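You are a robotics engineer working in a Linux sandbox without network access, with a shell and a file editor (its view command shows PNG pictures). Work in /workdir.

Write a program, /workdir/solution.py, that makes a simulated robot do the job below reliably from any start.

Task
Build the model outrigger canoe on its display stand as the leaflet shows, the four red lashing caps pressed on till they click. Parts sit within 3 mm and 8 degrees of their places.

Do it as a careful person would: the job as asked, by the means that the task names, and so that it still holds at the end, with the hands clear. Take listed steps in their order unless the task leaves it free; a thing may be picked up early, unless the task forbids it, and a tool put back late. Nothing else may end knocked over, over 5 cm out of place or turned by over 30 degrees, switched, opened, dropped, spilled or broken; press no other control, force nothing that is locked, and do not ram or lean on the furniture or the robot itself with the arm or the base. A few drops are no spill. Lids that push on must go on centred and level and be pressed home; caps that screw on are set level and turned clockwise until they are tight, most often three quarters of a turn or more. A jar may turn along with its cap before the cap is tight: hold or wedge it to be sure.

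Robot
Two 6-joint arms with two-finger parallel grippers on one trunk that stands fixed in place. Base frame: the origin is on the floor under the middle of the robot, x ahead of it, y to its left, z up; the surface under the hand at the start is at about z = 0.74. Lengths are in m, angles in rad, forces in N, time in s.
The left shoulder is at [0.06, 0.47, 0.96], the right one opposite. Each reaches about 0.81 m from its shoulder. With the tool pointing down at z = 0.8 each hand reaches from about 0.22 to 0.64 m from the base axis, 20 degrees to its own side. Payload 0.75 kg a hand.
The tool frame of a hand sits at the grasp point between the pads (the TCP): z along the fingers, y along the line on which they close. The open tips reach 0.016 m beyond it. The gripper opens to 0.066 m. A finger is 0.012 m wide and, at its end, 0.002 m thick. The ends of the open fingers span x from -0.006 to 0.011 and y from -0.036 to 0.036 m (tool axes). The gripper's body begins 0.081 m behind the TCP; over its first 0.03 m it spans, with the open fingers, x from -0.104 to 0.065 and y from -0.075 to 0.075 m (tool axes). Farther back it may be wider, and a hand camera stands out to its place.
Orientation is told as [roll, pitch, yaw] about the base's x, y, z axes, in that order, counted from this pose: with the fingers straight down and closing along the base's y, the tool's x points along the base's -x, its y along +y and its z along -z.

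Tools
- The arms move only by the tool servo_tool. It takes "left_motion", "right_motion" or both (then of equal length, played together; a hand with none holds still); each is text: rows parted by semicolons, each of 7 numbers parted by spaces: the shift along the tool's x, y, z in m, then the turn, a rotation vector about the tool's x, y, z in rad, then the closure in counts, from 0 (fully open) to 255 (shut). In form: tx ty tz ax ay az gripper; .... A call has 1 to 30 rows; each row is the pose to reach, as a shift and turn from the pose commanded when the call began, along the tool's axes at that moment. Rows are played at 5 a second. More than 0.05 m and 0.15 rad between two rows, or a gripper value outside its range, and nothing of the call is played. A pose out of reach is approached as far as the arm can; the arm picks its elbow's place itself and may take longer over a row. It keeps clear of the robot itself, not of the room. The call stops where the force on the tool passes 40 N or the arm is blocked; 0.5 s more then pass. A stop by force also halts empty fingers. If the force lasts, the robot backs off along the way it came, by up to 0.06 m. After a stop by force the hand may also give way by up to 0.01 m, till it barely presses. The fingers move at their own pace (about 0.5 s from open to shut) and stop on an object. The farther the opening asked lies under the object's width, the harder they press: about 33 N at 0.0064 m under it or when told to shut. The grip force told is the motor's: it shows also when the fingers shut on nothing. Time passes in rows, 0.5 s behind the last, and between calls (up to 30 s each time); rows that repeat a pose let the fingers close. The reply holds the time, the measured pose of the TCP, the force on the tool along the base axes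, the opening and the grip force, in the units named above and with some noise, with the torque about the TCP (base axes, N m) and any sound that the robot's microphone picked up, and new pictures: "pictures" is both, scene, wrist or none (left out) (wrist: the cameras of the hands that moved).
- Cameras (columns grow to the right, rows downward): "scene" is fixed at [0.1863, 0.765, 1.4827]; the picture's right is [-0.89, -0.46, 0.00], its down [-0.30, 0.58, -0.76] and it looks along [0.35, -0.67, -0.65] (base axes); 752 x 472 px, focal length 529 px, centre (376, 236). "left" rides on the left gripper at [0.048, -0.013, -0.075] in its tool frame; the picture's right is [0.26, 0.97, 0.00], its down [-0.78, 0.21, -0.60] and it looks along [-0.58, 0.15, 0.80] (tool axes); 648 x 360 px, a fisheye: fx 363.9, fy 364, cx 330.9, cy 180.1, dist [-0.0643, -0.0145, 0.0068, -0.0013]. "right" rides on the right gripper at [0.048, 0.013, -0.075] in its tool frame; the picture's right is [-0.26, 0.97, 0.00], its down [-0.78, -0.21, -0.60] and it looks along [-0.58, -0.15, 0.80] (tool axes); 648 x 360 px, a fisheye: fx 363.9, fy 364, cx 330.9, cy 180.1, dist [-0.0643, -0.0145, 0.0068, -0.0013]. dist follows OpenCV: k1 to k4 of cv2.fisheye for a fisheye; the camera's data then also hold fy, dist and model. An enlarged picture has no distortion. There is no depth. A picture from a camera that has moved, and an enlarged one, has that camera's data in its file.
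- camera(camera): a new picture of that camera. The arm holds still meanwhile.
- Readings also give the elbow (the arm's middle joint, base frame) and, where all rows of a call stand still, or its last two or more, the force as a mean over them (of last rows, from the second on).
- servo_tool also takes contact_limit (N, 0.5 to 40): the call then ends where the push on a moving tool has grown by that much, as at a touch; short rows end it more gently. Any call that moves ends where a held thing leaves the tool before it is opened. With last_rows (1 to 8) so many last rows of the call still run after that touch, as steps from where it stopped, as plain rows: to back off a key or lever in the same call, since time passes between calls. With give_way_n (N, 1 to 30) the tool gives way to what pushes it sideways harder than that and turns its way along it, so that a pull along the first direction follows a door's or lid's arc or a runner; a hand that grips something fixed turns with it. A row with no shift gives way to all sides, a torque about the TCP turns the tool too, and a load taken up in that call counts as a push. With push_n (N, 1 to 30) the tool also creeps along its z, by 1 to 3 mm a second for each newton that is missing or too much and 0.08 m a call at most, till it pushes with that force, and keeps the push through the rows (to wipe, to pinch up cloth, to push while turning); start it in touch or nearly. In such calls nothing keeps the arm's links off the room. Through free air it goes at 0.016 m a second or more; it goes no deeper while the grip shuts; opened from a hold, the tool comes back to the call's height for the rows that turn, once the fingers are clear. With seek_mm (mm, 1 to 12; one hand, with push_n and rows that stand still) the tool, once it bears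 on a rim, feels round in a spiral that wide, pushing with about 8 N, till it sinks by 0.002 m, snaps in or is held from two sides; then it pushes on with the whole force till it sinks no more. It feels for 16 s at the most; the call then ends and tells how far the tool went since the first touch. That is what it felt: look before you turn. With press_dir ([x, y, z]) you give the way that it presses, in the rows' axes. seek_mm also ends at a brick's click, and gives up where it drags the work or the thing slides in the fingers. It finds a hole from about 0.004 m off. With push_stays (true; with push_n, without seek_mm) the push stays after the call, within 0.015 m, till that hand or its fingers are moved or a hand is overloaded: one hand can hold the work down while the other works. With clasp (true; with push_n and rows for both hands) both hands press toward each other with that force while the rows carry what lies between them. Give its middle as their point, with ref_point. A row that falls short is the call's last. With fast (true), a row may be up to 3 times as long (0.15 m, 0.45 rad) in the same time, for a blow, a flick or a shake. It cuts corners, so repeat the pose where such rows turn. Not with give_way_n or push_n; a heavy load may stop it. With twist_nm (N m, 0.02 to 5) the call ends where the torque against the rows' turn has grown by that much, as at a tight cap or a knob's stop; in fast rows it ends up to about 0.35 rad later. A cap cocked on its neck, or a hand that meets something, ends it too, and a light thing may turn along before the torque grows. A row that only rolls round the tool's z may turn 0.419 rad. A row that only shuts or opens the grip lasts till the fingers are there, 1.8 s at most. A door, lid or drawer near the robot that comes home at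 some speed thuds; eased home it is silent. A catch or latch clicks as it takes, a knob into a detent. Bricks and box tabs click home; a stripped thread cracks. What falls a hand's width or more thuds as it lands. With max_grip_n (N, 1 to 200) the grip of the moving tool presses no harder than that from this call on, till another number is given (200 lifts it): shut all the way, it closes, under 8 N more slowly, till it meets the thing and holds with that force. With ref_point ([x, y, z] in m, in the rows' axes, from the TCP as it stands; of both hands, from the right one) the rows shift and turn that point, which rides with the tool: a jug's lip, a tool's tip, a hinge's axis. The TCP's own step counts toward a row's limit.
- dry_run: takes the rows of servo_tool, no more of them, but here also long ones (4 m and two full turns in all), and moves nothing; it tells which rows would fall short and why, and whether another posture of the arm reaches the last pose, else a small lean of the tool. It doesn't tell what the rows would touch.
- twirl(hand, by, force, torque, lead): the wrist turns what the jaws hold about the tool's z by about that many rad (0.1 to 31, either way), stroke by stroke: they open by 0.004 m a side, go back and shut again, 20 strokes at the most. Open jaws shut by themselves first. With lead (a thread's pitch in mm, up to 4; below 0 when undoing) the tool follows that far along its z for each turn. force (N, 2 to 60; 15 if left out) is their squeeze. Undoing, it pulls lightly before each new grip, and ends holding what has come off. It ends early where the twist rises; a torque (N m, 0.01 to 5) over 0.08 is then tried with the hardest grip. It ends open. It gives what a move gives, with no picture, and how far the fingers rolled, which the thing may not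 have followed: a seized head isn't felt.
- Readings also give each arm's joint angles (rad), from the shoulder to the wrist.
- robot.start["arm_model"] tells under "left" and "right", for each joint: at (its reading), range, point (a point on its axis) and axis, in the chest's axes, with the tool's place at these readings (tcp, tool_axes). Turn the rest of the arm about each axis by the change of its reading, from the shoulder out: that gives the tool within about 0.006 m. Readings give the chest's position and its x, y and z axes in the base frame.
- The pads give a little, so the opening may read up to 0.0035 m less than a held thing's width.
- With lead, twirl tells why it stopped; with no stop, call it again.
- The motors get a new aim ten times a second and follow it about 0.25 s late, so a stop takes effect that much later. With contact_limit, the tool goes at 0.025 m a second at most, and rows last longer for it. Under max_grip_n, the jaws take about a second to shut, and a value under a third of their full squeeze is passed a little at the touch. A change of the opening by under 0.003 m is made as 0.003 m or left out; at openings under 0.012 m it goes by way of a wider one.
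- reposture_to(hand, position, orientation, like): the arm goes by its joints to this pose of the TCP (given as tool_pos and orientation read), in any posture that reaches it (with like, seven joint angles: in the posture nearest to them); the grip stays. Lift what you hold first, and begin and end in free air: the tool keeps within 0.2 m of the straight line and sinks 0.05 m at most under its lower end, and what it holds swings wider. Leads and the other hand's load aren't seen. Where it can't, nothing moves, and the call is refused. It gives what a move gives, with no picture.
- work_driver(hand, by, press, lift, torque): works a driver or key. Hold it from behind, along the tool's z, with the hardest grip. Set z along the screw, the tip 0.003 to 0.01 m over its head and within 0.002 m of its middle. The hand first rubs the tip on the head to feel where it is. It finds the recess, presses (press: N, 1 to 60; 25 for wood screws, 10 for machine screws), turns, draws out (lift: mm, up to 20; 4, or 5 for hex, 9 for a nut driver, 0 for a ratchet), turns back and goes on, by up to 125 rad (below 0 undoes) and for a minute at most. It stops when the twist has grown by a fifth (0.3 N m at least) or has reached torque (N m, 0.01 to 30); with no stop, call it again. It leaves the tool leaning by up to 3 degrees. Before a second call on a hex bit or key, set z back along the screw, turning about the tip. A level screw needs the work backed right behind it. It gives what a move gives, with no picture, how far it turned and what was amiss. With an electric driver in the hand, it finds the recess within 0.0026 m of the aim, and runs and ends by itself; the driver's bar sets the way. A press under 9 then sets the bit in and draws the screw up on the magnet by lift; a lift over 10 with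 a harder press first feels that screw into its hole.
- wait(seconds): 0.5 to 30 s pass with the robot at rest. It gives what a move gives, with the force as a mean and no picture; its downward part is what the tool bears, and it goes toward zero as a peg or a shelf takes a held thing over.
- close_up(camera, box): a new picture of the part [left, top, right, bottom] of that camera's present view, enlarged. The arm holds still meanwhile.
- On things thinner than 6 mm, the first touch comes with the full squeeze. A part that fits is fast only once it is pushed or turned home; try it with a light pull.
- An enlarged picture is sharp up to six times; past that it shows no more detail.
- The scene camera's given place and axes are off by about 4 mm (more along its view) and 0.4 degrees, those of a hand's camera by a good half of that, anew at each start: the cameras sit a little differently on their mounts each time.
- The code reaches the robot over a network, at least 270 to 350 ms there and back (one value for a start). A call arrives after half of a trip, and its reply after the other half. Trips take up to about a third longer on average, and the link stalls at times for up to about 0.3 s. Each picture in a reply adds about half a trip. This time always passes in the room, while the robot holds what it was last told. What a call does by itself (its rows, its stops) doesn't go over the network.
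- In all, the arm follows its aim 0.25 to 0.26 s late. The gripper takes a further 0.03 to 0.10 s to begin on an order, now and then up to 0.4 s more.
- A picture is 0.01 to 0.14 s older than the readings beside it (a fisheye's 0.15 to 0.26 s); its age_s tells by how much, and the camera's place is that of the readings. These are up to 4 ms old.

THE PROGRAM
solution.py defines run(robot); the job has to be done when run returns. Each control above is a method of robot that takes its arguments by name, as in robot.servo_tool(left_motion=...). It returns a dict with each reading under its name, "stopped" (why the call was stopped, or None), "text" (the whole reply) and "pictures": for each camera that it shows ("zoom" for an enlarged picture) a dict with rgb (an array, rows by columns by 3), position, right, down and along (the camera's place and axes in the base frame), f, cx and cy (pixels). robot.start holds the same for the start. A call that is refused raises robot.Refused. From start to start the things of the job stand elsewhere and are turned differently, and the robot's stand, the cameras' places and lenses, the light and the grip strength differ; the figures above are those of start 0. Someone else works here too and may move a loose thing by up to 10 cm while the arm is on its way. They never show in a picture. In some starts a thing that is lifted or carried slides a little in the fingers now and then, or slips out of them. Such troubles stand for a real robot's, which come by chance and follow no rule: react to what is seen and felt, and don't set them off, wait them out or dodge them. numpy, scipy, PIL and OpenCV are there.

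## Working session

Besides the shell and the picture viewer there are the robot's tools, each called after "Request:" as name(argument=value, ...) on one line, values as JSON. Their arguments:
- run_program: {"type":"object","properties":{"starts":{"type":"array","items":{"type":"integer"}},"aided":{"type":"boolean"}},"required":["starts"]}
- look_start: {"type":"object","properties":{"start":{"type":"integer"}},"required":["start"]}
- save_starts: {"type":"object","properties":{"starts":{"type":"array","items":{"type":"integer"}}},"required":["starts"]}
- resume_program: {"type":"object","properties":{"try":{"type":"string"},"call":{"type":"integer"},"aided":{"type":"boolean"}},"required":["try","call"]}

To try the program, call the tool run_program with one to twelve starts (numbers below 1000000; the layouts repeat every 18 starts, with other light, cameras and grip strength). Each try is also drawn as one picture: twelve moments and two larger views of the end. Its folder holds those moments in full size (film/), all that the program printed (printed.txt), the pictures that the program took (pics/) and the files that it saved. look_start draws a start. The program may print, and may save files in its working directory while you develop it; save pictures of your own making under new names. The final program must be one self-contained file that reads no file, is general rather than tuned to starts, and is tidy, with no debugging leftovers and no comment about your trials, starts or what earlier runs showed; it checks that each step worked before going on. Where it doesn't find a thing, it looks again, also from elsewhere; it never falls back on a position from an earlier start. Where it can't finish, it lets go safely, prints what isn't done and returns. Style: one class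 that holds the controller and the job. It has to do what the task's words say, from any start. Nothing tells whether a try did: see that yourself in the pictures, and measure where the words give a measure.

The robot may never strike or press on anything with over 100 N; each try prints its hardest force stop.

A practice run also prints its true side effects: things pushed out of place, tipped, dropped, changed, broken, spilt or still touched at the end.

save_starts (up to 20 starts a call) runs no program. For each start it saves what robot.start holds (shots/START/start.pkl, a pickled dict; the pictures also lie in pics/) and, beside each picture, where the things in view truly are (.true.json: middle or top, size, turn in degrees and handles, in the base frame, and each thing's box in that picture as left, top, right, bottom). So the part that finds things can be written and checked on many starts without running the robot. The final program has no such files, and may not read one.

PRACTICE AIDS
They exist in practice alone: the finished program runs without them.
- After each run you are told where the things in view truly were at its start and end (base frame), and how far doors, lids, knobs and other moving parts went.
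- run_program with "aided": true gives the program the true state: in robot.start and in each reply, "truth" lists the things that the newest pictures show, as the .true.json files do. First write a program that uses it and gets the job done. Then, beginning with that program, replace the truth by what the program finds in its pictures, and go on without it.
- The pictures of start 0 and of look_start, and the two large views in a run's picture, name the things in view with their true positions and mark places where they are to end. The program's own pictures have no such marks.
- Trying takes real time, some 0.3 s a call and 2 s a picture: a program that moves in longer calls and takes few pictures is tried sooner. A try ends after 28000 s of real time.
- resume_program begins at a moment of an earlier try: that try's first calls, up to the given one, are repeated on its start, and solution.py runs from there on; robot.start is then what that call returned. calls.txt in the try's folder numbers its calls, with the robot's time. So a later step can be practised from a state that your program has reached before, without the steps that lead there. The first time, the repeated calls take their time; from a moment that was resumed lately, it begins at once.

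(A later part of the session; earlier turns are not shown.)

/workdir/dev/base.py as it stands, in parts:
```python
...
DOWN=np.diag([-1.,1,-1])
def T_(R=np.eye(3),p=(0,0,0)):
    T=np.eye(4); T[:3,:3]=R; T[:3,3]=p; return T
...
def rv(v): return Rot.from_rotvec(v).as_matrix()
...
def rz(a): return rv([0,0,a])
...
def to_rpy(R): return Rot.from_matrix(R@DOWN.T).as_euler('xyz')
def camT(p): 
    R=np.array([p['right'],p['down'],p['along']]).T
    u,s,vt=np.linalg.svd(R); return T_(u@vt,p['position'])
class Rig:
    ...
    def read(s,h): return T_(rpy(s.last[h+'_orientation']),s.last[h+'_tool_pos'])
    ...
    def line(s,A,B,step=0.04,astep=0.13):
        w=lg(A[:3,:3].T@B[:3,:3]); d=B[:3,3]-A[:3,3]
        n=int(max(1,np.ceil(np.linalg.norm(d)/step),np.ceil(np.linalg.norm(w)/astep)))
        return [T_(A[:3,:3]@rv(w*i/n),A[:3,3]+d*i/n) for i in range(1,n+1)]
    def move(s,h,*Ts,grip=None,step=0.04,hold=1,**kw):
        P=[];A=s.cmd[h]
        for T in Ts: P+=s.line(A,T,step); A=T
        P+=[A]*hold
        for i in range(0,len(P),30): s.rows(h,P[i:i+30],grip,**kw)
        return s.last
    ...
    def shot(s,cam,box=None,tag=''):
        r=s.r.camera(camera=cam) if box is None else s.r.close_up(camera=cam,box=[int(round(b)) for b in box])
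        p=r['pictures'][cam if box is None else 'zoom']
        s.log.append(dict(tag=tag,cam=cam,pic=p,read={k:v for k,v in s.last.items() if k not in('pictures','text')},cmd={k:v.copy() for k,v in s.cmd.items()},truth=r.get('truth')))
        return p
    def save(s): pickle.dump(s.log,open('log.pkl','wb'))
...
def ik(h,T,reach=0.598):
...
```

Request:
run_program(starts=[4,6], aided=true)

```text
start 4: the program ran to its end; ended at 107 s after 58 calls; force stops 1, the hardest at 51 N; side effects: none; picture: runs/006_start4/film.png
truly, at the start (base frame, m): canoe display stand middle [0.518, 0.05, 0.758], turned -90.0 degrees; canoe hull middle [0.317, 0.033, 0.769], turned -87.0 degrees; outrigger float middle [0.383, 0.076, 0.769], turned -91.0 degrees; outrigger boom middle [0.344, -0.452, 0.749], turned 105.0 degrees; outrigger boom middle [0.593, -0.148, 0.749], turned 71.0 degrees; canoe seat middle [0.425, -0.268, 0.751], turned -16.0 degrees; canoe seat middle [0.319, -0.254, 0.751], turned 146.0 degrees; canoe seat middle [0.404, -0.341, 0.751], turned -107.0 degrees; bamboo platform middle [0.531, -0.435, 0.753], turned -66.0 degrees; tiki figure middle [0.43, 0.246, 0.764], turned -78.0 degrees; little drum middle [0.305, 0.273, 0.755], turned 162.0 degrees; carved prow middle [0.515, 0.229, 0.746], turned 158.0 degrees; tall stern post middle [0.46, 0.462, 0.791], turned -90.0 degrees; paddle middle [0.385, 0.45, 0.799], turned -90.0 degrees; paddle middle [0.385, 0.37, 0.799], turned -90.0 degrees; large beige sail middle [0.56, 0.443, 0.873], turned -90.0 degrees
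truly, at the end (base frame, m): canoe display stand middle [0.518, 0.05, 0.758], turned -90.0 degrees; canoe hull middle [0.317, 0.033, 0.769], turned -87.0 degrees; outrigger float middle [0.383, 0.076, 0.769], turned -91.0 degrees; outrigger boom middle [0.344, -0.452, 0.749], turned 105.0 degrees; outrigger boom middle [0.593, -0.148, 0.749], turned 71.0 degrees; canoe seat middle [0.425, -0.268, 0.751], turned -16.0 degrees; canoe seat middle [0.319, -0.254, 0.751], turned 146.0 degrees; canoe seat middle [0.404, -0.341, 0.751], turned -107.0 degrees; bamboo platform middle [0.531, -0.435, 0.753], turned -66.0 degrees; tiki figure middle [0.43, 0.246, 0.764], turned -78.0 degrees; little drum middle [0.305, 0.273, 0.755], turned 162.0 degrees; carved prow middle [0.515, 0.229, 0.746], turned 158.0 degrees; tall stern post middle [0.46, 0.462, 0.791], turned -90.0 degrees; paddle middle [0.385, 0.45, 0.799], turned -90.0 degrees; paddle middle [0.385, 0.37, 0.799], turned -90.0 degrees; large beige sail middle [0.566, 0.443, 0.873], turned -90.0 degrees
skip stand 0 -0.3
stand [ 0.4118 -0.0288  0.9226] [0.4103, -0.033, 0.9145]
skip stand 0.8 0
stand [ 0.4683 -0.0755  0.8464] [0.4638, -0.0786, 0.8374]
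stand [ 0.5085 -0.143   0.8279] [0.5036, -0.1448, 0.8203]
skip stand 0.3 -0.2
stand [ 0.5085 -0.073   0.8279] [0.5063, -0.0794, 0.8196]
hull [ 0.3371 -0.1065  0.8881] [0.3383, -0.108, 0.8836]
hull [ 0.2289 -0.1065  0.8464] [0.2295, -0.1083, 0.8467]
skip hull 0 0.5
hull [ 0.2289 -0.0165  0.8464] [0.2303, -0.0241, 0.84]
skip hull 0 0.5
hull [0.2289 0.0435 0.8464] [0.2294, 0.0358, 0.8378]
skip hull 0 0.5
hull [0.2289 0.1035 0.8464] [0.2298, 0.0983, 0.8366]
skip hull 0 0.5
skip hull 0 -0.6
hull [ 0.3064 -0.1979  0.8549] [0.3064, -0.1962, 0.8561]
hull [ 0.3064 -0.012   0.8804] [0.3066, -0.0157, 0.8771]
skip float 0 0.4
float [ 0.3281 -0.0035  0.8654] [0.3272, -0.0074, 0.8574]
skip float 0 0.4
float [0.3281 0.0665 0.8654] [0.3279, 0.0626, 0.8576]
skip float 1.57 -0.5
skip outrigger boom 0.2617993877991496 0.5
skip outrigger boom 0.2617993877991496 -0.5
skip outrigger boom 1.8317993877991496 -0.5
skip canoe seat -0.593411945678072 0.5
skip canoe seat -0.593411945678072 -0.5
skip canoe seat 0.9765880543219281 -0.5
skip bamboo platform 0.418879020478639 0.5
skip bamboo platform 0.418879020478639 -0.5
skip bamboo platform 1.988879020478639 -0.5
tiki figure [0.4463 0.2414 0.8331] [0.4454, 0.2411, 0.8315]
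tiki figure [0.3807 0.2414 0.8151] [0.3785, 0.246, 0.8027]
tiki figure [0.4055 0.2756 0.8239] [0.4005, 0.2767, 0.8199]
little drum [0.3213 0.2684 0.8241] [0.3186, 0.2702, 0.8203]
little drum [0.2557 0.2684 0.8061] [0.2549, 0.2676, 0.8028]
little drum [0.2805 0.3026 0.8149] [0.2745, 0.3052, 0.8081]
paddle [0.4056 0.3587 0.9276] [0.4024, 0.3587, 0.9233]
paddle [0.288  0.3587 0.8858] [0.2886, 0.3601, 0.8871]
paddle [0.3334 0.4294 0.9034] [0.329, 0.4282, 0.8997]
STOP stopped in row 11 (left hand): the force on the tool passed its limit at 51 N (the readings are from after the stop); the commanded pose is now the measured one
tall stern post [0.4792 0.4529 0.8997] [0.4405, 0.448, 0.9388]
tall stern post [0.3789 0.4529 0.8659] [0.3804, 0.4515, 0.8587]
tall stern post [0.4174 0.5115 0.8805] [0.4165, 0.5075, 0.8794]
skip carved prow 0 0.5
carved prow [0.4657 0.2244 0.7971] [0.4726, 0.2237, 0.7996]
carved prow [0.4905 0.2586 0.8059] [0.4926, 0.2577, 0.8057]

start 6: the program ran to its end; ended at 117 s after 55 calls; force stops 0; side effects: none; picture: runs/006_start6/film.png
truly, at the start (base frame, m): canoe display stand middle [0.491, 0.002, 0.758], turned -89.0 degrees; canoe hull middle [0.278, -0.104, 0.769], turned -91.0 degrees; outrigger float middle [0.34, 0.006, 0.769], turned -92.0 degrees; outrigger boom middle [0.438, -0.253, 0.749], turned 92.0 degrees; outrigger boom middle [0.551, -0.314, 0.749], turned -71.0 degrees; canoe seat middle [0.407, -0.204, 0.751], turned 64.0 degrees; canoe seat middle [0.308, -0.369, 0.751], turned -78.0 degrees; canoe seat middle [0.309, -0.438, 0.751], turned 90.0 degrees; bamboo platform middle [0.557, -0.461, 0.754], turned -93.0 degrees; tiki figure middle [0.431, 0.226, 0.764], turned -106.0 degrees; little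 drum middle [0.56, 0.305, 0.755], turned -178.0 degrees; carved prow middle [0.396, 0.52, 0.746], turned 170.0 degrees; tall stern post middle [0.41, 0.412, 0.791], turned -90.0 degrees; paddle middle [0.335, 0.4, 0.799], turned -90.0 degrees; paddle middle [0.335, 0.32, 0.799], turned -90.0 degrees; large beige sail middle [0.51, 0.393, 0.873], turned -90.0 degrees
truly, at the end (base frame, m): canoe display stand middle [0.491, 0.002, 0.758], turned -89.0 degrees; canoe hull middle [0.278, -0.104, 0.769], turned -91.0 degrees; outrigger float middle [0.34, 0.006, 0.769], turned -92.0 degrees; outrigger boom middle [0.438, -0.253, 0.749], turned 92.0 degrees; outrigger boom middle [0.551, -0.314, 0.749], turned -71.0 degrees; canoe seat middle [0.407, -0.204, 0.751], turned 64.0 degrees; canoe seat middle [0.308, -0.369, 0.751], turned -78.0 degrees; canoe seat middle [0.309, -0.438, 0.751], turned 90.0 degrees; bamboo platform middle [0.557, -0.461, 0.754], turned -93.0 degrees; tiki figure middle [0.431, 0.226, 0.764], turned -106.0 degrees; little drum middle [0.56, 0.305, 0.755], turned -178.0 degrees; carved prow middle [0.396, 0.52, 0.746], turned 170.0 degrees; tall stern post middle [0.41, 0.412, 0.791], turned -90.0 degrees; paddle middle [0.335, 0.4, 0.799], turned -90.0 degrees; paddle middle [0.335, 0.32, 0.799], turned -90.0 degrees; large beige sail middle [0.51, 0.393, 0.873], turned -90.0 degrees
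stand [0.3599 0.0215 0.9225] [0.3582, 0.0184, 0.9126]
stand [ 0.3857 -0.0785  0.9225] [0.3826, -0.0793, 0.9034]
stand [ 0.4236 -0.0394  0.9539] [0.4209, -0.0397, 0.945]
stand [ 0.4414 -0.1258  0.8464] [0.4349, -0.1276, 0.8246]
stand [ 0.4837 -0.1916  0.8277] [0.4777, -0.1936, 0.8219]
stand [ 0.4414 -0.0558  0.8464] [0.4406, -0.0579, 0.8415]
stand [ 0.4837 -0.1216  0.8277] [0.4788, -0.1227, 0.8207]
hull [ 0.2976 -0.2456  0.8885] [0.2973, -0.2454, 0.8882]
hull [ 0.1893 -0.2456  0.8462] [0.1902, -0.2443, 0.8476]
hull [ 0.2976 -0.1556  0.8885] [0.2966, -0.1566, 0.8873]
hull [ 0.1893 -0.1556  0.8462] [0.1883, -0.1552, 0.848]
hull [ 0.2976 -0.0956  0.8885] [0.2975, -0.097, 0.8864]
hull [ 0.1893 -0.0956  0.8462] [0.1882, -0.0975, 0.847]
hull [ 0.2976 -0.0356  0.8885] [0.2958, -0.0349, 0.8858]
hull [ 0.1893 -0.0356  0.8462] [0.1892, -0.0368, 0.8462]
skip hull 0 0.5
hull [0.1893 0.0544 0.8462] [0.1896, 0.0486, 0.8392]
hull [ 0.2696 -0.3356  0.8547] [0.2684, -0.3347, 0.8546]
hull [ 0.2696 -0.1497  0.8805] [0.2717, -0.1494, 0.88]
float [ 0.3486 -0.0756  0.88  ] [0.3487, -0.0767, 0.8776]
float [ 0.2844 -0.0756  0.8654] [0.2837, -0.0801, 0.8475]
skip float 0 0.4
float [ 0.2844 -0.0056  0.8654] [0.2838, -0.013, 0.858]
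float [ 0.3316 -0.1656  0.8447] [0.3318, -0.1653, 0.8452]
outrigger boom [ 0.4586 -0.2417  0.8784] [0.4578, -0.2411, 0.8755]
outrigger boom [ 0.3402 -0.2458  0.8366] [0.3391, -0.247, 0.8375]
outrigger boom [ 0.4307 -0.3508  0.8366] [0.4289, -0.3513, 0.835]
canoe seat [ 0.3232 -0.3629  0.811 ] [0.3237, -0.3633, 0.8119]
t: 116.9
left_tool_pos: [0.3497, 0.3499, 1.0548]
left_orientation: [0.007, 0.017, 0.002]
left_contact_force: [0.1, 0.0, 0.4]
left_ft_torque: [0.02, -0.01, 0.0]
left_grip_width: 0.066
left_finger_force: 0.1
left_joint angles: [0.393, -0.138, 0.0, 1.744, 0.0, 1.555, 0.393]
left_elbow: [0.076, 0.4632, 1.265]
right_tool_pos: [0.2742, -0.374, 0.7954]
right_orientation: [-0.005, -0.345, 0.199]
right_contact_force: [11.1, 3.8, -3.5]
right_ft_torque: [-0.27, 0.06, -0.17]
right_grip_width: 0.066
right_finger_force: 0.0
right_joint angles: [0.513, -0.014, 0.0, 2.765, -1.058, 0.126, 1.351]
right_elbow: [0.1081, -0.443, 1.2611]
right hand out of reach, approached as far as the arm can: row 9 (row 9: the arm can't take that pose from this posture; short by 0.009 m and 0.14 rad)
right joints allow a turn about the tool's z of: [1.745, -2.618]
chest position: [-0.0, 0.0, 0.9603]
chest axes: [[1.0, 0.0, 0.0], [0.0, 1.0, 0.0], [0.0, 0.0, 1.0]]
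```

```bash
cd /workdir; ls -la --time-style=full-iso runs/006_start4/pics | sed -n '4p;$p'; ls -la --time-style=full-iso runs/006_start6/pics | sed -n '4p;$p'; ls runs/006_start6 runs/006_start4; cat > dev/sheet.py <<'EOF'
import sys
from PIL import Image, ImageDraw
def sheet(fs,out,cols=3,size=None,labels=None):
    ims=[Image.open(f).convert('RGB') if isinstance(f,str) else Image.fromarray(f) for f in fs]
    if size: ims=[i.resize((size,int(size*i.height/i.width)),Image.LANCZOS) for i in ims]
    w=max(i.width for i in ims); h=max(i.height for i in ims)
    W=Image.new('RGB',(w*cols,h*((len(ims)+cols-1)//cols)))
    for k,i in enumerate(ims):
        t=labels[k] if labels else (fs[k].split('/')[-1] if isinstance(fs[k],str) else str(k))
        ImageDraw.Draw(i).text((3,3),t,fill=(255,255,0)); W.paste(i,((k%cols)*w,(k//cols)*h))
    W.save(out)
if __name__=='__main__': sheet(sys.argv[4:],sys.argv[1],int(sys.argv[2]),int(sys.argv[3]))
EOF
ls runs/006_start6/pics/*zoom.png | wc -l; python3 dev/sheet.py v/a.png 3 520 $(ls runs/006_start6/pics/*zoom.png | sed -n '1p;2p;4p;5p;6p;7p');  python3 dev/sheet.py v/b.png 3 520 $(ls runs/006_start6/pics/*zoom.png | sed -n '8,15p;17p')
```

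```text
-rw-r--r-- 1 agent agent    275 1970-01-01 00:00:00.000000000 +0000 000_left.json
-rw-r--r-- 1 agent agent 606952 1970-01-01 00:00:00.000000000 +0000 073_zoom.png
-rw-r--r-- 1 agent agent    274 1970-01-01 00:00:00.000000000 +0000 000_left.json
-rw-r--r-- 1 agent agent 405629 1970-01-01 00:00:00.000000000 +0000 069_zoom.png
runs/006_start4:
calls.txt
film
film.png
log.pkl
pics
printed.txt
solution.py

runs/006_start6:
calls.txt
film
film.png
pics
printed.txt
solution.py
26
```

View /workdir/v/a.png

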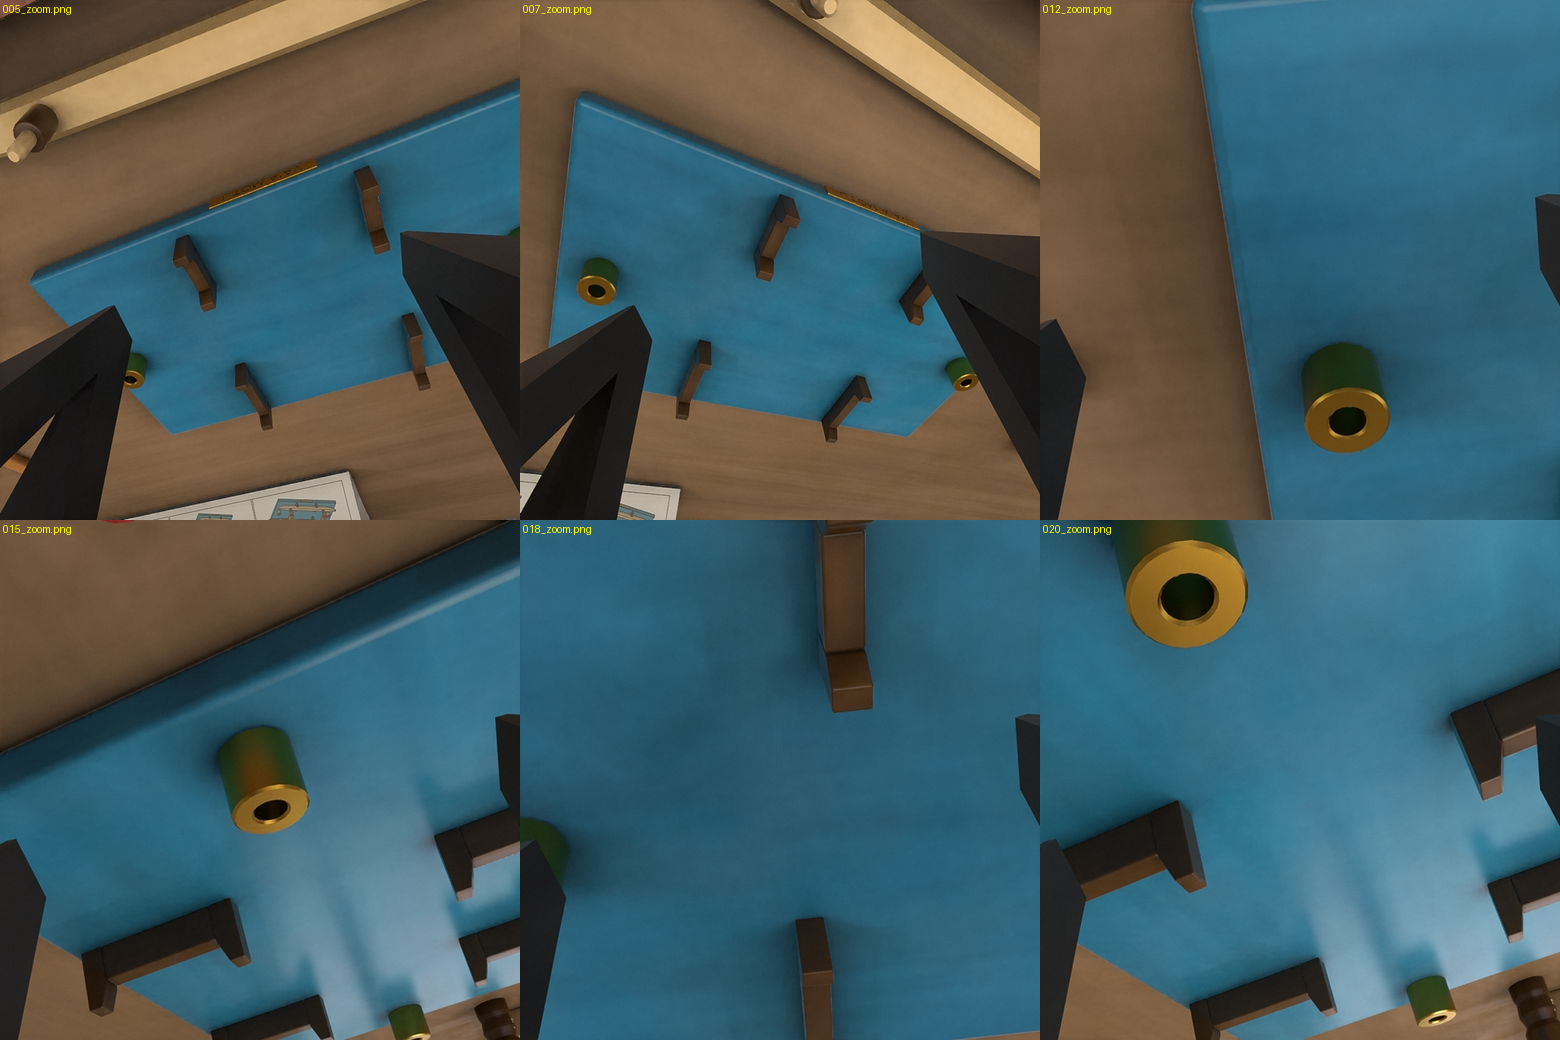

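View /workdir/v/b.png

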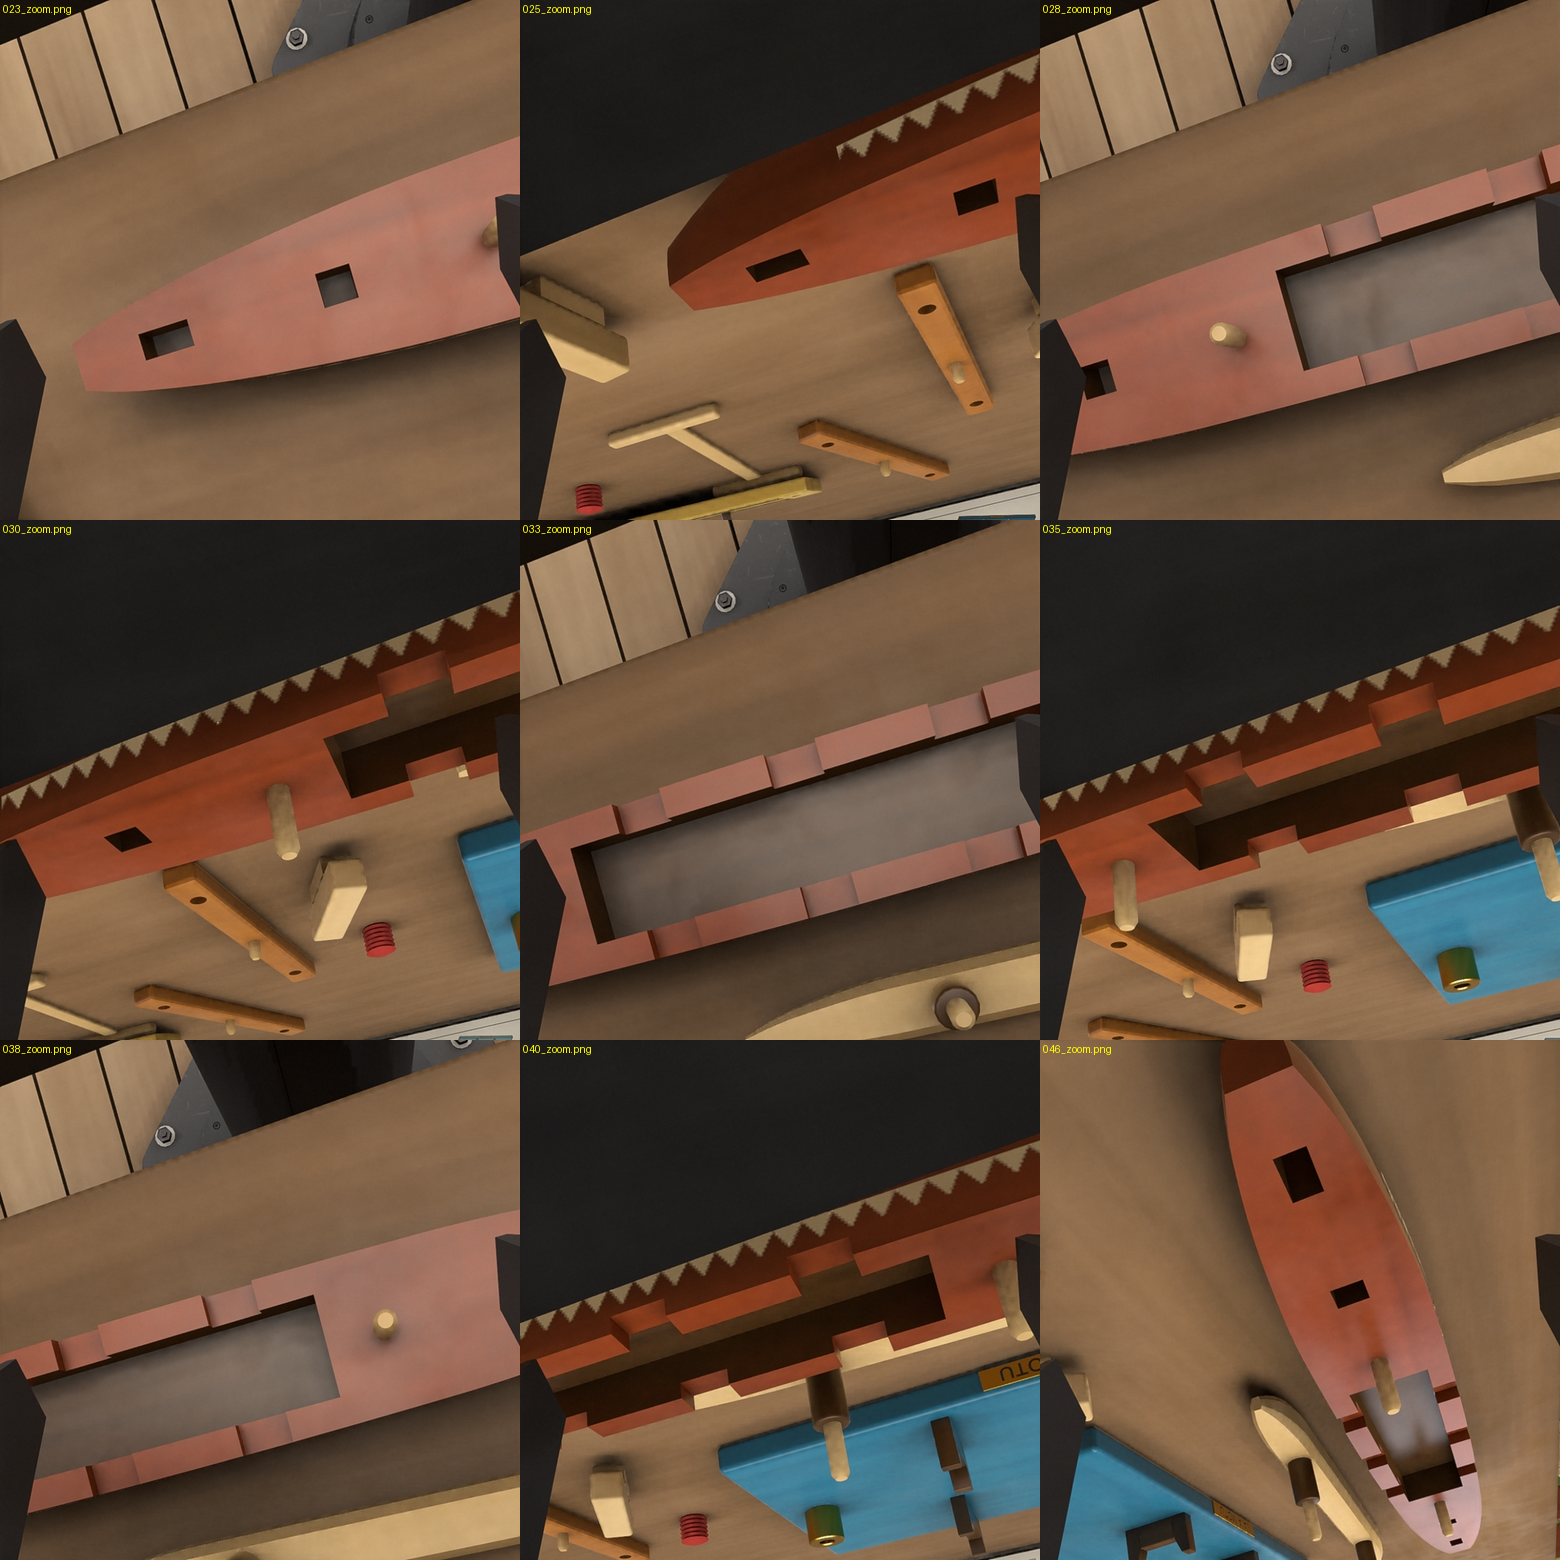

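```bash
cd /workdir; python3 dev/sheet.py v/a.png 4 400 $(ls runs/006_start6/pics/*zoom.png | sed -n '19,26p');  python3 dev/sheet.py v/b.png 4 400 $(ls runs/006_start4/pics/*zoom.png | tail -14 | sed -n '1,3p;4,5p;7,9p;11,14p')
```

```text
(no output)
```

View /workdir/v/a.png

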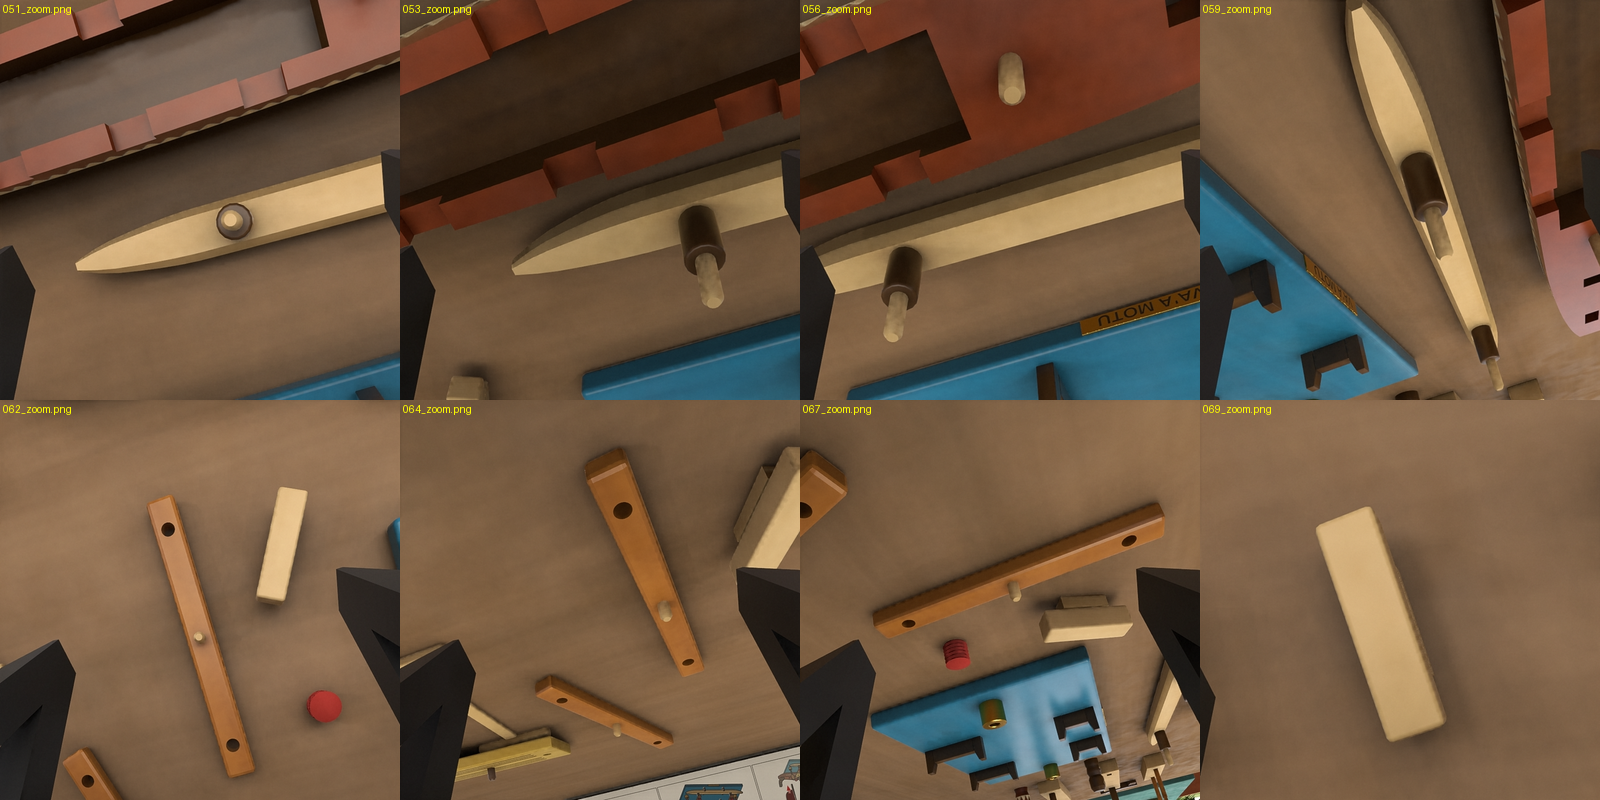

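View /workdir/v/b.png

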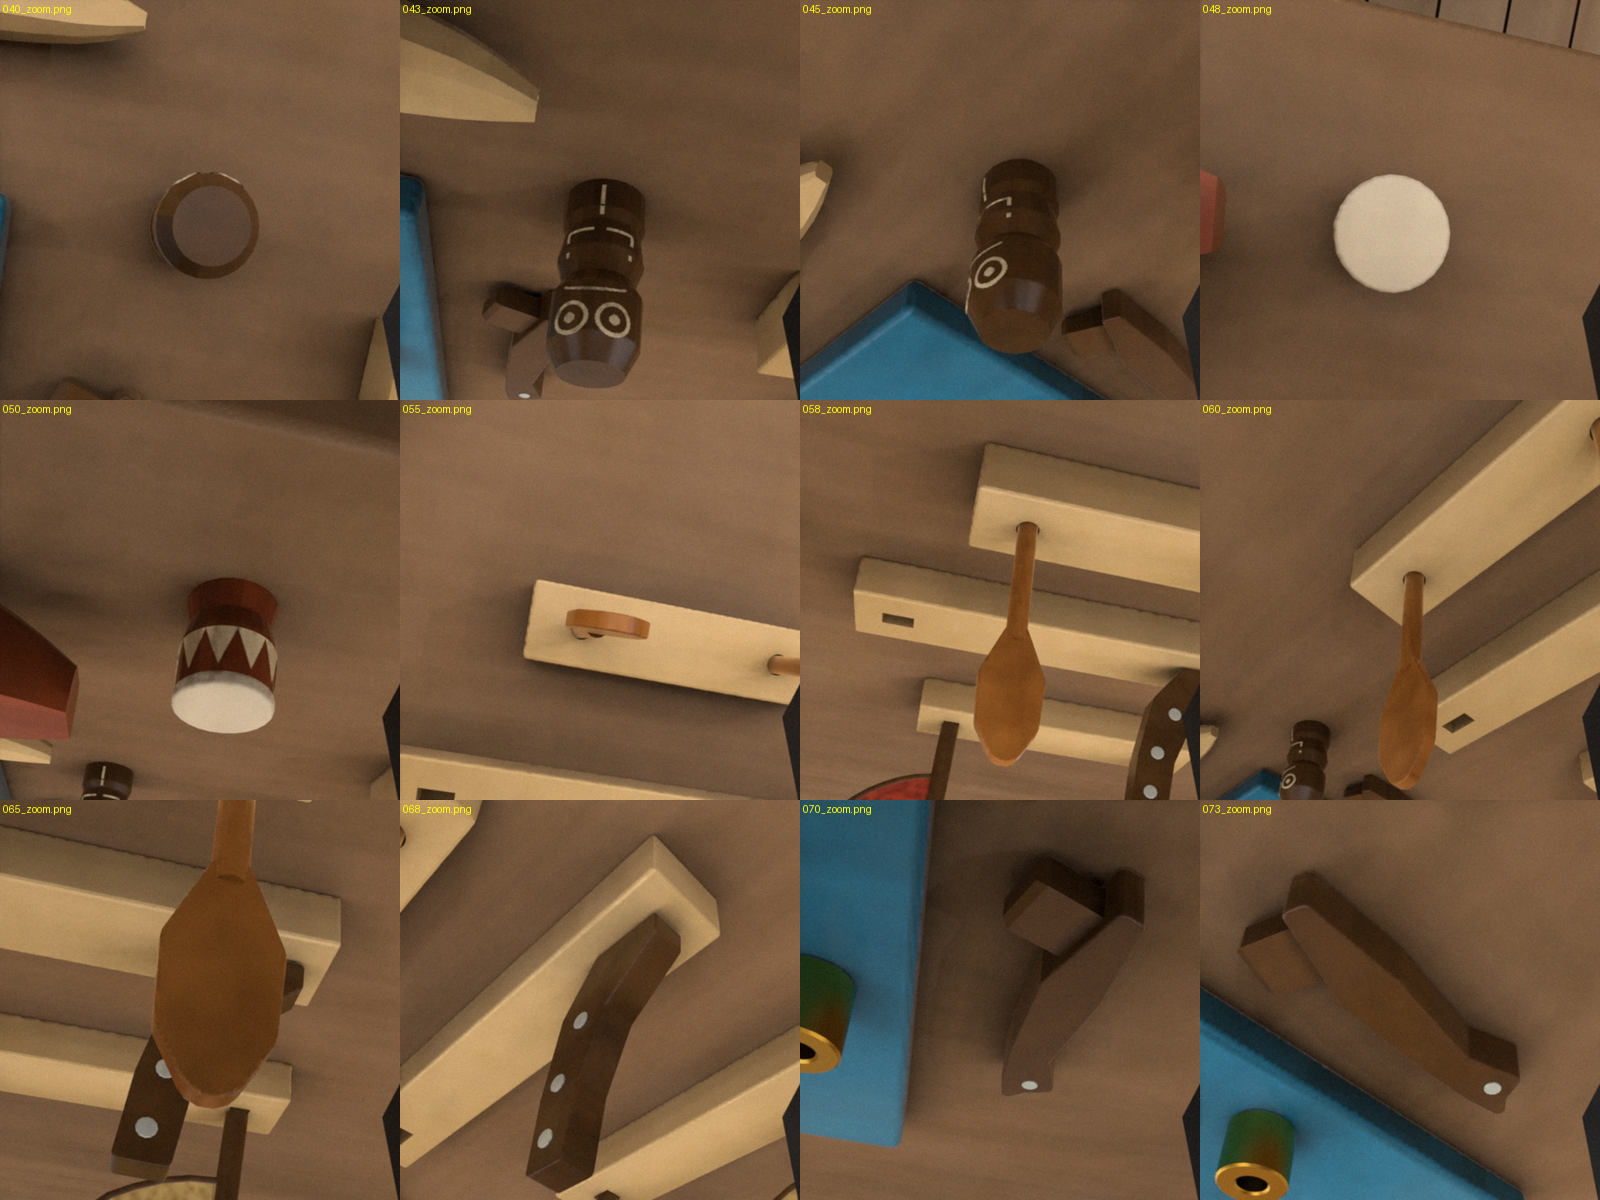

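```bash
cd /workdir/dev; cat > t1.py <<'EOF'
from base import *
import json
from scipy.optimize import least_squares
np.set_printoptions(precision=4,suppress=True,linewidth=170)
L=pickle.load(open('../runs/006_start4/log.pkl','rb'))
print(L[0]['truth'][:3])
p=json.load(open('../shots/0/pics/000_scene.json')); th=json.load(open('../shots/0/pics/000_scene.true.json'))['things']
def corners(t):
    R=rz(np.radians(t['yaw'])); s=np.array(t['size'])/2
    return np.array([[a,b,c] for a in(-1,1) for b in(-1,1) for c in(-1,1)])*s@R.T+t['centre']
def proj(p,T,X):
    c=(X-T[:3,3])@T[:3,:3]; return np.c_[p['cx']+p['f']*c[:,0]/c[:,2],p['cy']+p['f']*c[:,1]/c[:,2]]
for t in th:
    u=proj(p,camT(p),corners(t)); print(t['name'],np.r_[u.min(0),u.max(0)].round(1)-t['box'])
EOF
python3 t1.py
```

```text
[{'name': 'canoe display stand', 'centre': [0.518, 0.05, 0.758], 'size': [0.3, 0.175, 0.036], 'yaw': -90.0, 'tilt': 0, 'foot_top_z': [0.74, 0.776]}, {'name': 'canoe hull', 'centre': [0.317, 0.033, 0.769], 'size': [0.41, 0.047, 0.059], 'yaw': -87.0, 'tilt': 0, 'foot_top_z': [0.74, 0.799]}, {'name': 'outrigger float', 'centre': [0.383, 0.076, 0.769], 'size': [0.3, 0.02, 0.059], 'yaw': -91.0, 'tilt': 0, 'foot_top_z': [0.74, 0.799]}]
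canoe display stand [ 1.  -8.8  4.4 -0.2]
canoe hull [ -5.2 -10.2  12.7  13.2]
outrigger float [ -0.5 -17.4  10.2   5. ]
outrigger boom [ 3.6 -4.2  4.7 -0.5]
outrigger boom [ 3.3 -4.1  5.1 -0.2]
canoe seat [ 3.3 -1.1  4.4  2.7]
canoe seat [ 3.7 -1.1  4.9  1.9]
canoe seat [ 2.6 -0.5  3.3  1.5]
bamboo platform [ 3.4 -3.1  5.2  0.3]
tiki figure [ 2.5 -4.2  4.6  0.3]
little drum [ 1.5 -3.3  6.4  1.9]
carved prow [ 0.  -5.4 13.   1. ]
tall stern post [-1.5 -2.1  7.3  4.2]
paddle [ 2.4 -6.4  6.4  9.3]
paddle [ 3.  -6.5  5.4  9.2]
large beige sail [-7.5 -8.  17.5  2.7]
```

```bash
cd /workdir
cat > solution.py <<'EOF'
import sys; sys.path.insert(0,'/workdir/dev')
from base import *
import json,time
def run(robot):
    print('T0',time.time())
    g=Rig(robot)
    th={}
    for t in robot.start['truth']: th.setdefault(t['name'],[]).append(t)
    def goto(h,T):
        if ik(h,T) is None: print('skip'); return False
        A=g.cmd[h].copy(); A[2,3]=max(A[2,3],0.93); B=T.copy(); B[2,3]=max(B[2,3],0.93)
        if np.linalg.norm(A[:2,3]-B[:2,3])<0.1: A=g.cmd[h]; B=T
        qs=[ik(h,X) for X in g.line(g.cmd[h],A)+g.line(A,B)+g.line(B,T)]
        if any(q is None or q[4]<0.3 for q in qs): print('skip2'); return False
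        g.move(h,A,B,T,hold=2)
        if any('out of reach' in k for k in g.last): print(g.last['text']); g.cmd[h]=g.read(h)
        return True
    def view(h,P,d,yaw,pitch,tag,half=110):
        R=rz(yaw)@rv([0,pitch,0])@DOWN
        M=g.mount[h]; ray=np.array([0,-0.2,1.]); ray/=np.linalg.norm(ray)
        pt=M[:3,3]+M[:3,:3]@ray*d
        if goto(h,T_(R,np.array(P)-R@pt)):
            g.shot(h,[331-half,max(0,108-half*0.9),331+half,216-max(0,108-half*0.9)],f'{tag} {yaw:.1f} {pitch}')
    def c(n,i=0): return np.array(th[n][i]['centre'])
    def rp(h,T):
        g.last=robot.reposture_to(hand=h,position=list(T[:3,3]),orientation=list(to_rpy(T[:3,:3]))); g.cmd[h]=T
    rp('left',T_(DOWN,[0.3,0.35,1.06])); rp('right',T_(DOWN,[0.35,-0.35,1.06]))
    # own fingers
    for gr in(0,60,120,180,220,255):
        g.move('right',g.cmd['right'],grip=gr,hold=4); print(gr,g.last['right_grip_width'])
        g.shot('right',[100,20,560,340],f'fingers {gr}')
    g.move('right',g.cmd['right'],grip=0,hold=2)
    for n,i,d in[('canoe seat',0,0.16),('bamboo platform',0,0.24),('outrigger boom',1,0.2)]:
        y0=np.radians(th[n][i]['yaw']); y0=(y0+np.pi/4)%(np.pi/2)-np.pi/4
        for yaw,pitch in[(y0,0.3),(y0,-0.5),(y0+1.57,-0.3),(y0+1.57,0.5)]:
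            view('right',c(n,i),d,yaw,pitch,n,140 if 'seat' not in n else 100)
    # the right gripper seen by the left camera and the scene camera
    goto('right',T_(DOWN,[0.36,-0.1,1.0]))
    for yaw in(0,1.57,-1.57):
      for gr in (0,255):
        goto('right',T_(rz(yaw)@DOWN,[0.36,-0.1,1.0])); g.move('right',g.cmd['right'],grip=gr,hold=4)
        R=rz(-1.57)@rv([0,-0.95,0])@DOWN
        goto('left',T_(R,[0.36,0.13,1.0]))
        g.shot('left',[180,20,480,300],f'gripper {yaw} {gr}')
    g.move('right',T_(DOWN,[0.3,-0.35,1.05]),grip=0)
    S=c('large beige sail')
    goto('left',T_(DOWN,[0.26,0.3,1.0]))
    for P,d,yaw,pitch in [(S+[0,-0.05,-0.03],0.3,0,-0.9),(S+[0,-0.05,-0.03],0.32,0.5,-0.9),(S+[0,-0.05,-0.03],0.32,-0.5,-0.9),(S+[0,-0.12,-0.05],0.25,0.9,-0.5)]:
        view('left',P,d,yaw,pitch,'sail',175)
    g.save()
    print('T1',time.time())
EOF
```

```text
(no output)
```

Request:
run_program(starts=[2,7], aided=true)

```text
start 2: the program ran to its end; ended at 127 s after 62 calls; force stops 0; side effects: none; picture: runs/007_start2/film.png
truly, at the start (base frame, m): canoe display stand middle [0.568, 0.05, 0.758], turned -90.0 degrees; canoe hull middle [0.359, 0.063, 0.769], turned 91.0 degrees; outrigger float middle [0.431, 0.082, 0.769], turned -90.0 degrees; outrigger boom middle [0.575, -0.213, 0.749], turned -83.0 degrees; outrigger boom middle [0.559, -0.259, 0.749], turned -94.0 degrees; canoe seat middle [0.693, -0.2, 0.751], turned -146.0 degrees; canoe seat middle [0.385, -0.295, 0.751], turned 6.0 degrees; canoe seat middle [0.577, -0.156, 0.751], turned 123.0 degrees; bamboo platform middle [0.519, -0.486, 0.749], turned 25.0 degrees; tiki figure middle [0.596, 0.23, 0.764], turned -164.0 degrees; little drum middle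 [0.684, 0.31, 0.755], turned -43.0 degrees; carved prow middle [0.336, 0.328, 0.746], turned -85.0 degrees; tall stern post middle [0.51, 0.462, 0.791], turned -90.0 degrees; paddle middle [0.435, 0.45, 0.799], turned -90.0 degrees; paddle middle [0.435, 0.37, 0.799], turned -90.0 degrees; large beige sail middle [0.61, 0.443, 0.873], turned -90.0 degrees
truly, at the end (base frame, m): canoe display stand middle [0.568, 0.05, 0.758], turned -90.0 degrees; canoe hull middle [0.359, 0.063, 0.769], turned 91.0 degrees; outrigger float middle [0.431, 0.082, 0.769], turned -90.0 degrees; outrigger boom middle [0.575, -0.213, 0.749], turned -83.0 degrees; outrigger boom middle [0.559, -0.259, 0.749], turned -94.0 degrees; canoe seat middle [0.693, -0.2, 0.751], turned -146.0 degrees; canoe seat middle [0.385, -0.295, 0.751], turned 6.0 degrees; canoe seat middle [0.577, -0.156, 0.751], turned 123.0 degrees; bamboo platform middle [0.519, -0.486, 0.749], turned 25.0 degrees; tiki figure middle [0.596, 0.23, 0.764], turned -164.0 degrees; little drum middle [0.684, 0.31, 0.755], turned -43.0 degrees; carved prow middle [0.336, 0.328, 0.746], turned -85.0 degrees; tall stern post middle [0.51, 0.462, 0.791], turned -90.0 degrees; paddle middle [0.435, 0.45, 0.799], turned -90.0 degrees; paddle middle [0.435, 0.37, 0.799], turned -90.0 degrees; large beige sail middle [0.61, 0.443, 0.873], turned -90.0 degrees
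T0 1798505992.1795268
0 0.066
60 0.0499
120 0.035
180 0.0189
220 0.0099
255 0.0
skip
skip
skip
skip
skip
skip2
T1 1798506085.072337

start 7: the program ran to its end; ended at 133 s after 64 calls; force stops 0; side effects: none; picture: runs/007_start7/film.png
truly, at the start (base frame, m): canoe display stand middle [0.536, 0.015, 0.758], turned -94.0 degrees; canoe hull middle [0.318, 0.0, 0.769], turned -90.0 degrees; outrigger float middle [0.384, 0.029, 0.769], turned -89.0 degrees; outrigger boom middle [0.597, -0.255, 0.749], turned -70.0 degrees; outrigger boom middle [0.593, -0.348, 0.749], turned 112.0 degrees; canoe seat middle [0.372, -0.286, 0.751], turned -140.0 degrees; canoe seat middle [0.399, -0.192, 0.751], turned 139.0 degrees; canoe seat middle [0.363, -0.363, 0.751], turned -172.0 degrees; bamboo platform middle [0.492, -0.456, 0.749], turned -175.0 degrees; tiki figure middle [0.504, 0.455, 0.764], turned -160.0 degrees; little drum middle [0.322, 0.366, 0.755], turned -172.0 degrees; carved prow middle [0.259, 0.121, 0.746], turned 95.0 degrees; tall stern post middle [0.46, 0.412, 0.791], turned -90.0 degrees; paddle middle [0.385, 0.4, 0.799], turned -90.0 degrees; paddle middle [0.385, 0.32, 0.799], turned -90.0 degrees; large beige sail middle [0.56, 0.393, 0.873], turned -90.0 degrees
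truly, at the end (base frame, m): canoe display stand middle [0.536, 0.015, 0.758], turned -94.0 degrees; canoe hull middle [0.318, 0.0, 0.769], turned -90.0 degrees; outrigger float middle [0.384, 0.029, 0.769], turned -89.0 degrees; outrigger boom middle [0.597, -0.255, 0.749], turned -70.0 degrees; outrigger boom middle [0.593, -0.348, 0.749], turned 112.0 degrees; canoe seat middle [0.372, -0.286, 0.751], turned -140.0 degrees; canoe seat middle [0.399, -0.192, 0.751], turned 139.0 degrees; canoe seat middle [0.363, -0.363, 0.751], turned -172.0 degrees; bamboo platform middle [0.492, -0.456, 0.749], turned -175.0 degrees; tiki figure middle [0.504, 0.455, 0.764], turned -160.0 degrees; little drum middle [0.322, 0.366, 0.755], turned -172.0 degrees; carved prow middle [0.259, 0.121, 0.746], turned 95.0 degrees; tall stern post middle [0.46, 0.412, 0.791], turned -90.0 degrees; paddle middle [0.385, 0.4, 0.799], turned -90.0 degrees; paddle middle [0.385, 0.32, 0.799], turned -90.0 degrees; large beige sail middle [0.56, 0.393, 0.873], turned -90.0 degrees
T0 1798505992.5689135
0 0.066
60 0.05
120 0.035
180 0.019
220 0.0099
255 0.0
skip2
skip2
skip
skip2
skip2
T1 1798506089.1920903
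```

```bash
cd /workdir; cat > dev/logsheet.py <<'EOF'
import sys,pickle; from sheet import sheet
L=pickle.load(open(sys.argv[1],'rb')); idx=eval(sys.argv[5]) if len(sys.argv)>5 else range(len(L))
print([(i,l['tag']) for i,l in enumerate(L)])
sheet([L[i]['pic']['rgb'] for i in idx],sys.argv[2],int(sys.argv[3]),int(sys.argv[4]),[f"{i} {L[i]['tag']}" for i in idx])
EOF
python3 dev/logsheet.py runs/007_start7/log.pkl v/a.png 5 320 "[0,2,4,6,7,8,9,10,11,12,13]"; python3 dev/logsheet.py runs/007_start2/log.pkl v/b.png 4 400 "list(range(12,22))"
```

```text
[(0, 'fingers 0'), (1, 'fingers 60'), (2, 'fingers 120'), (3, 'fingers 180'), (4, 'fingers 220'), (5, 'fingers 255'), (6, 'canoe seat 0.7 0.3'), (7, 'canoe seat 2.3 -0.3'), (8, 'canoe seat 2.3 0.5'), (9, 'bamboo platform 0.1 0.3'), (10, 'bamboo platform 1.7 -0.3'), (11, 'bamboo platform 1.7 0.5'), (12, 'outrigger boom 2.0 -0.3'), (13, 'outrigger boom 2.0 0.5'), (14, 'gripper 0 0'), (15, 'gripper 0 255'), (16, 'gripper 1.57 0'), (17, 'gripper 1.57 255'), (18, 'gripper -1.57 0'), (19, 'gripper -1.57 255'), (20, 'sail 0.0 -0.9'), (21, 'sail 0.5 -0.9'), (22, 'sail 0.9 -0.5')]
[(0, 'fingers 0'), (1, 'fingers 60'), (2, 'fingers 120'), (3, 'fingers 180'), (4, 'fingers 220'), (5, 'fingers 255'), (6, 'canoe seat 0.6 -0.5'), (7, 'bamboo platform 0.4 0.3'), (8, 'bamboo platform 0.4 -0.5'), (9, 'bamboo platform 2.0 -0.3'), (10, 'bamboo platform 2.0 0.5'), (11, 'outrigger boom -0.1 -0.5'), (12, 'outrigger boom 1.5 -0.3'), (13, 'gripper 0 0'), (14, 'gripper 0 255'), (15, 'gripper 1.57 0'), (16, 'gripper 1.57 255'), (17, 'gripper -1.57 0'), (18, 'gripper -1.57 255'), (19, 'sail 0.0 -0.9'), (20, 'sail 0.5 -0.9'), (21, 'sail 0.9 -0.5')]
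```

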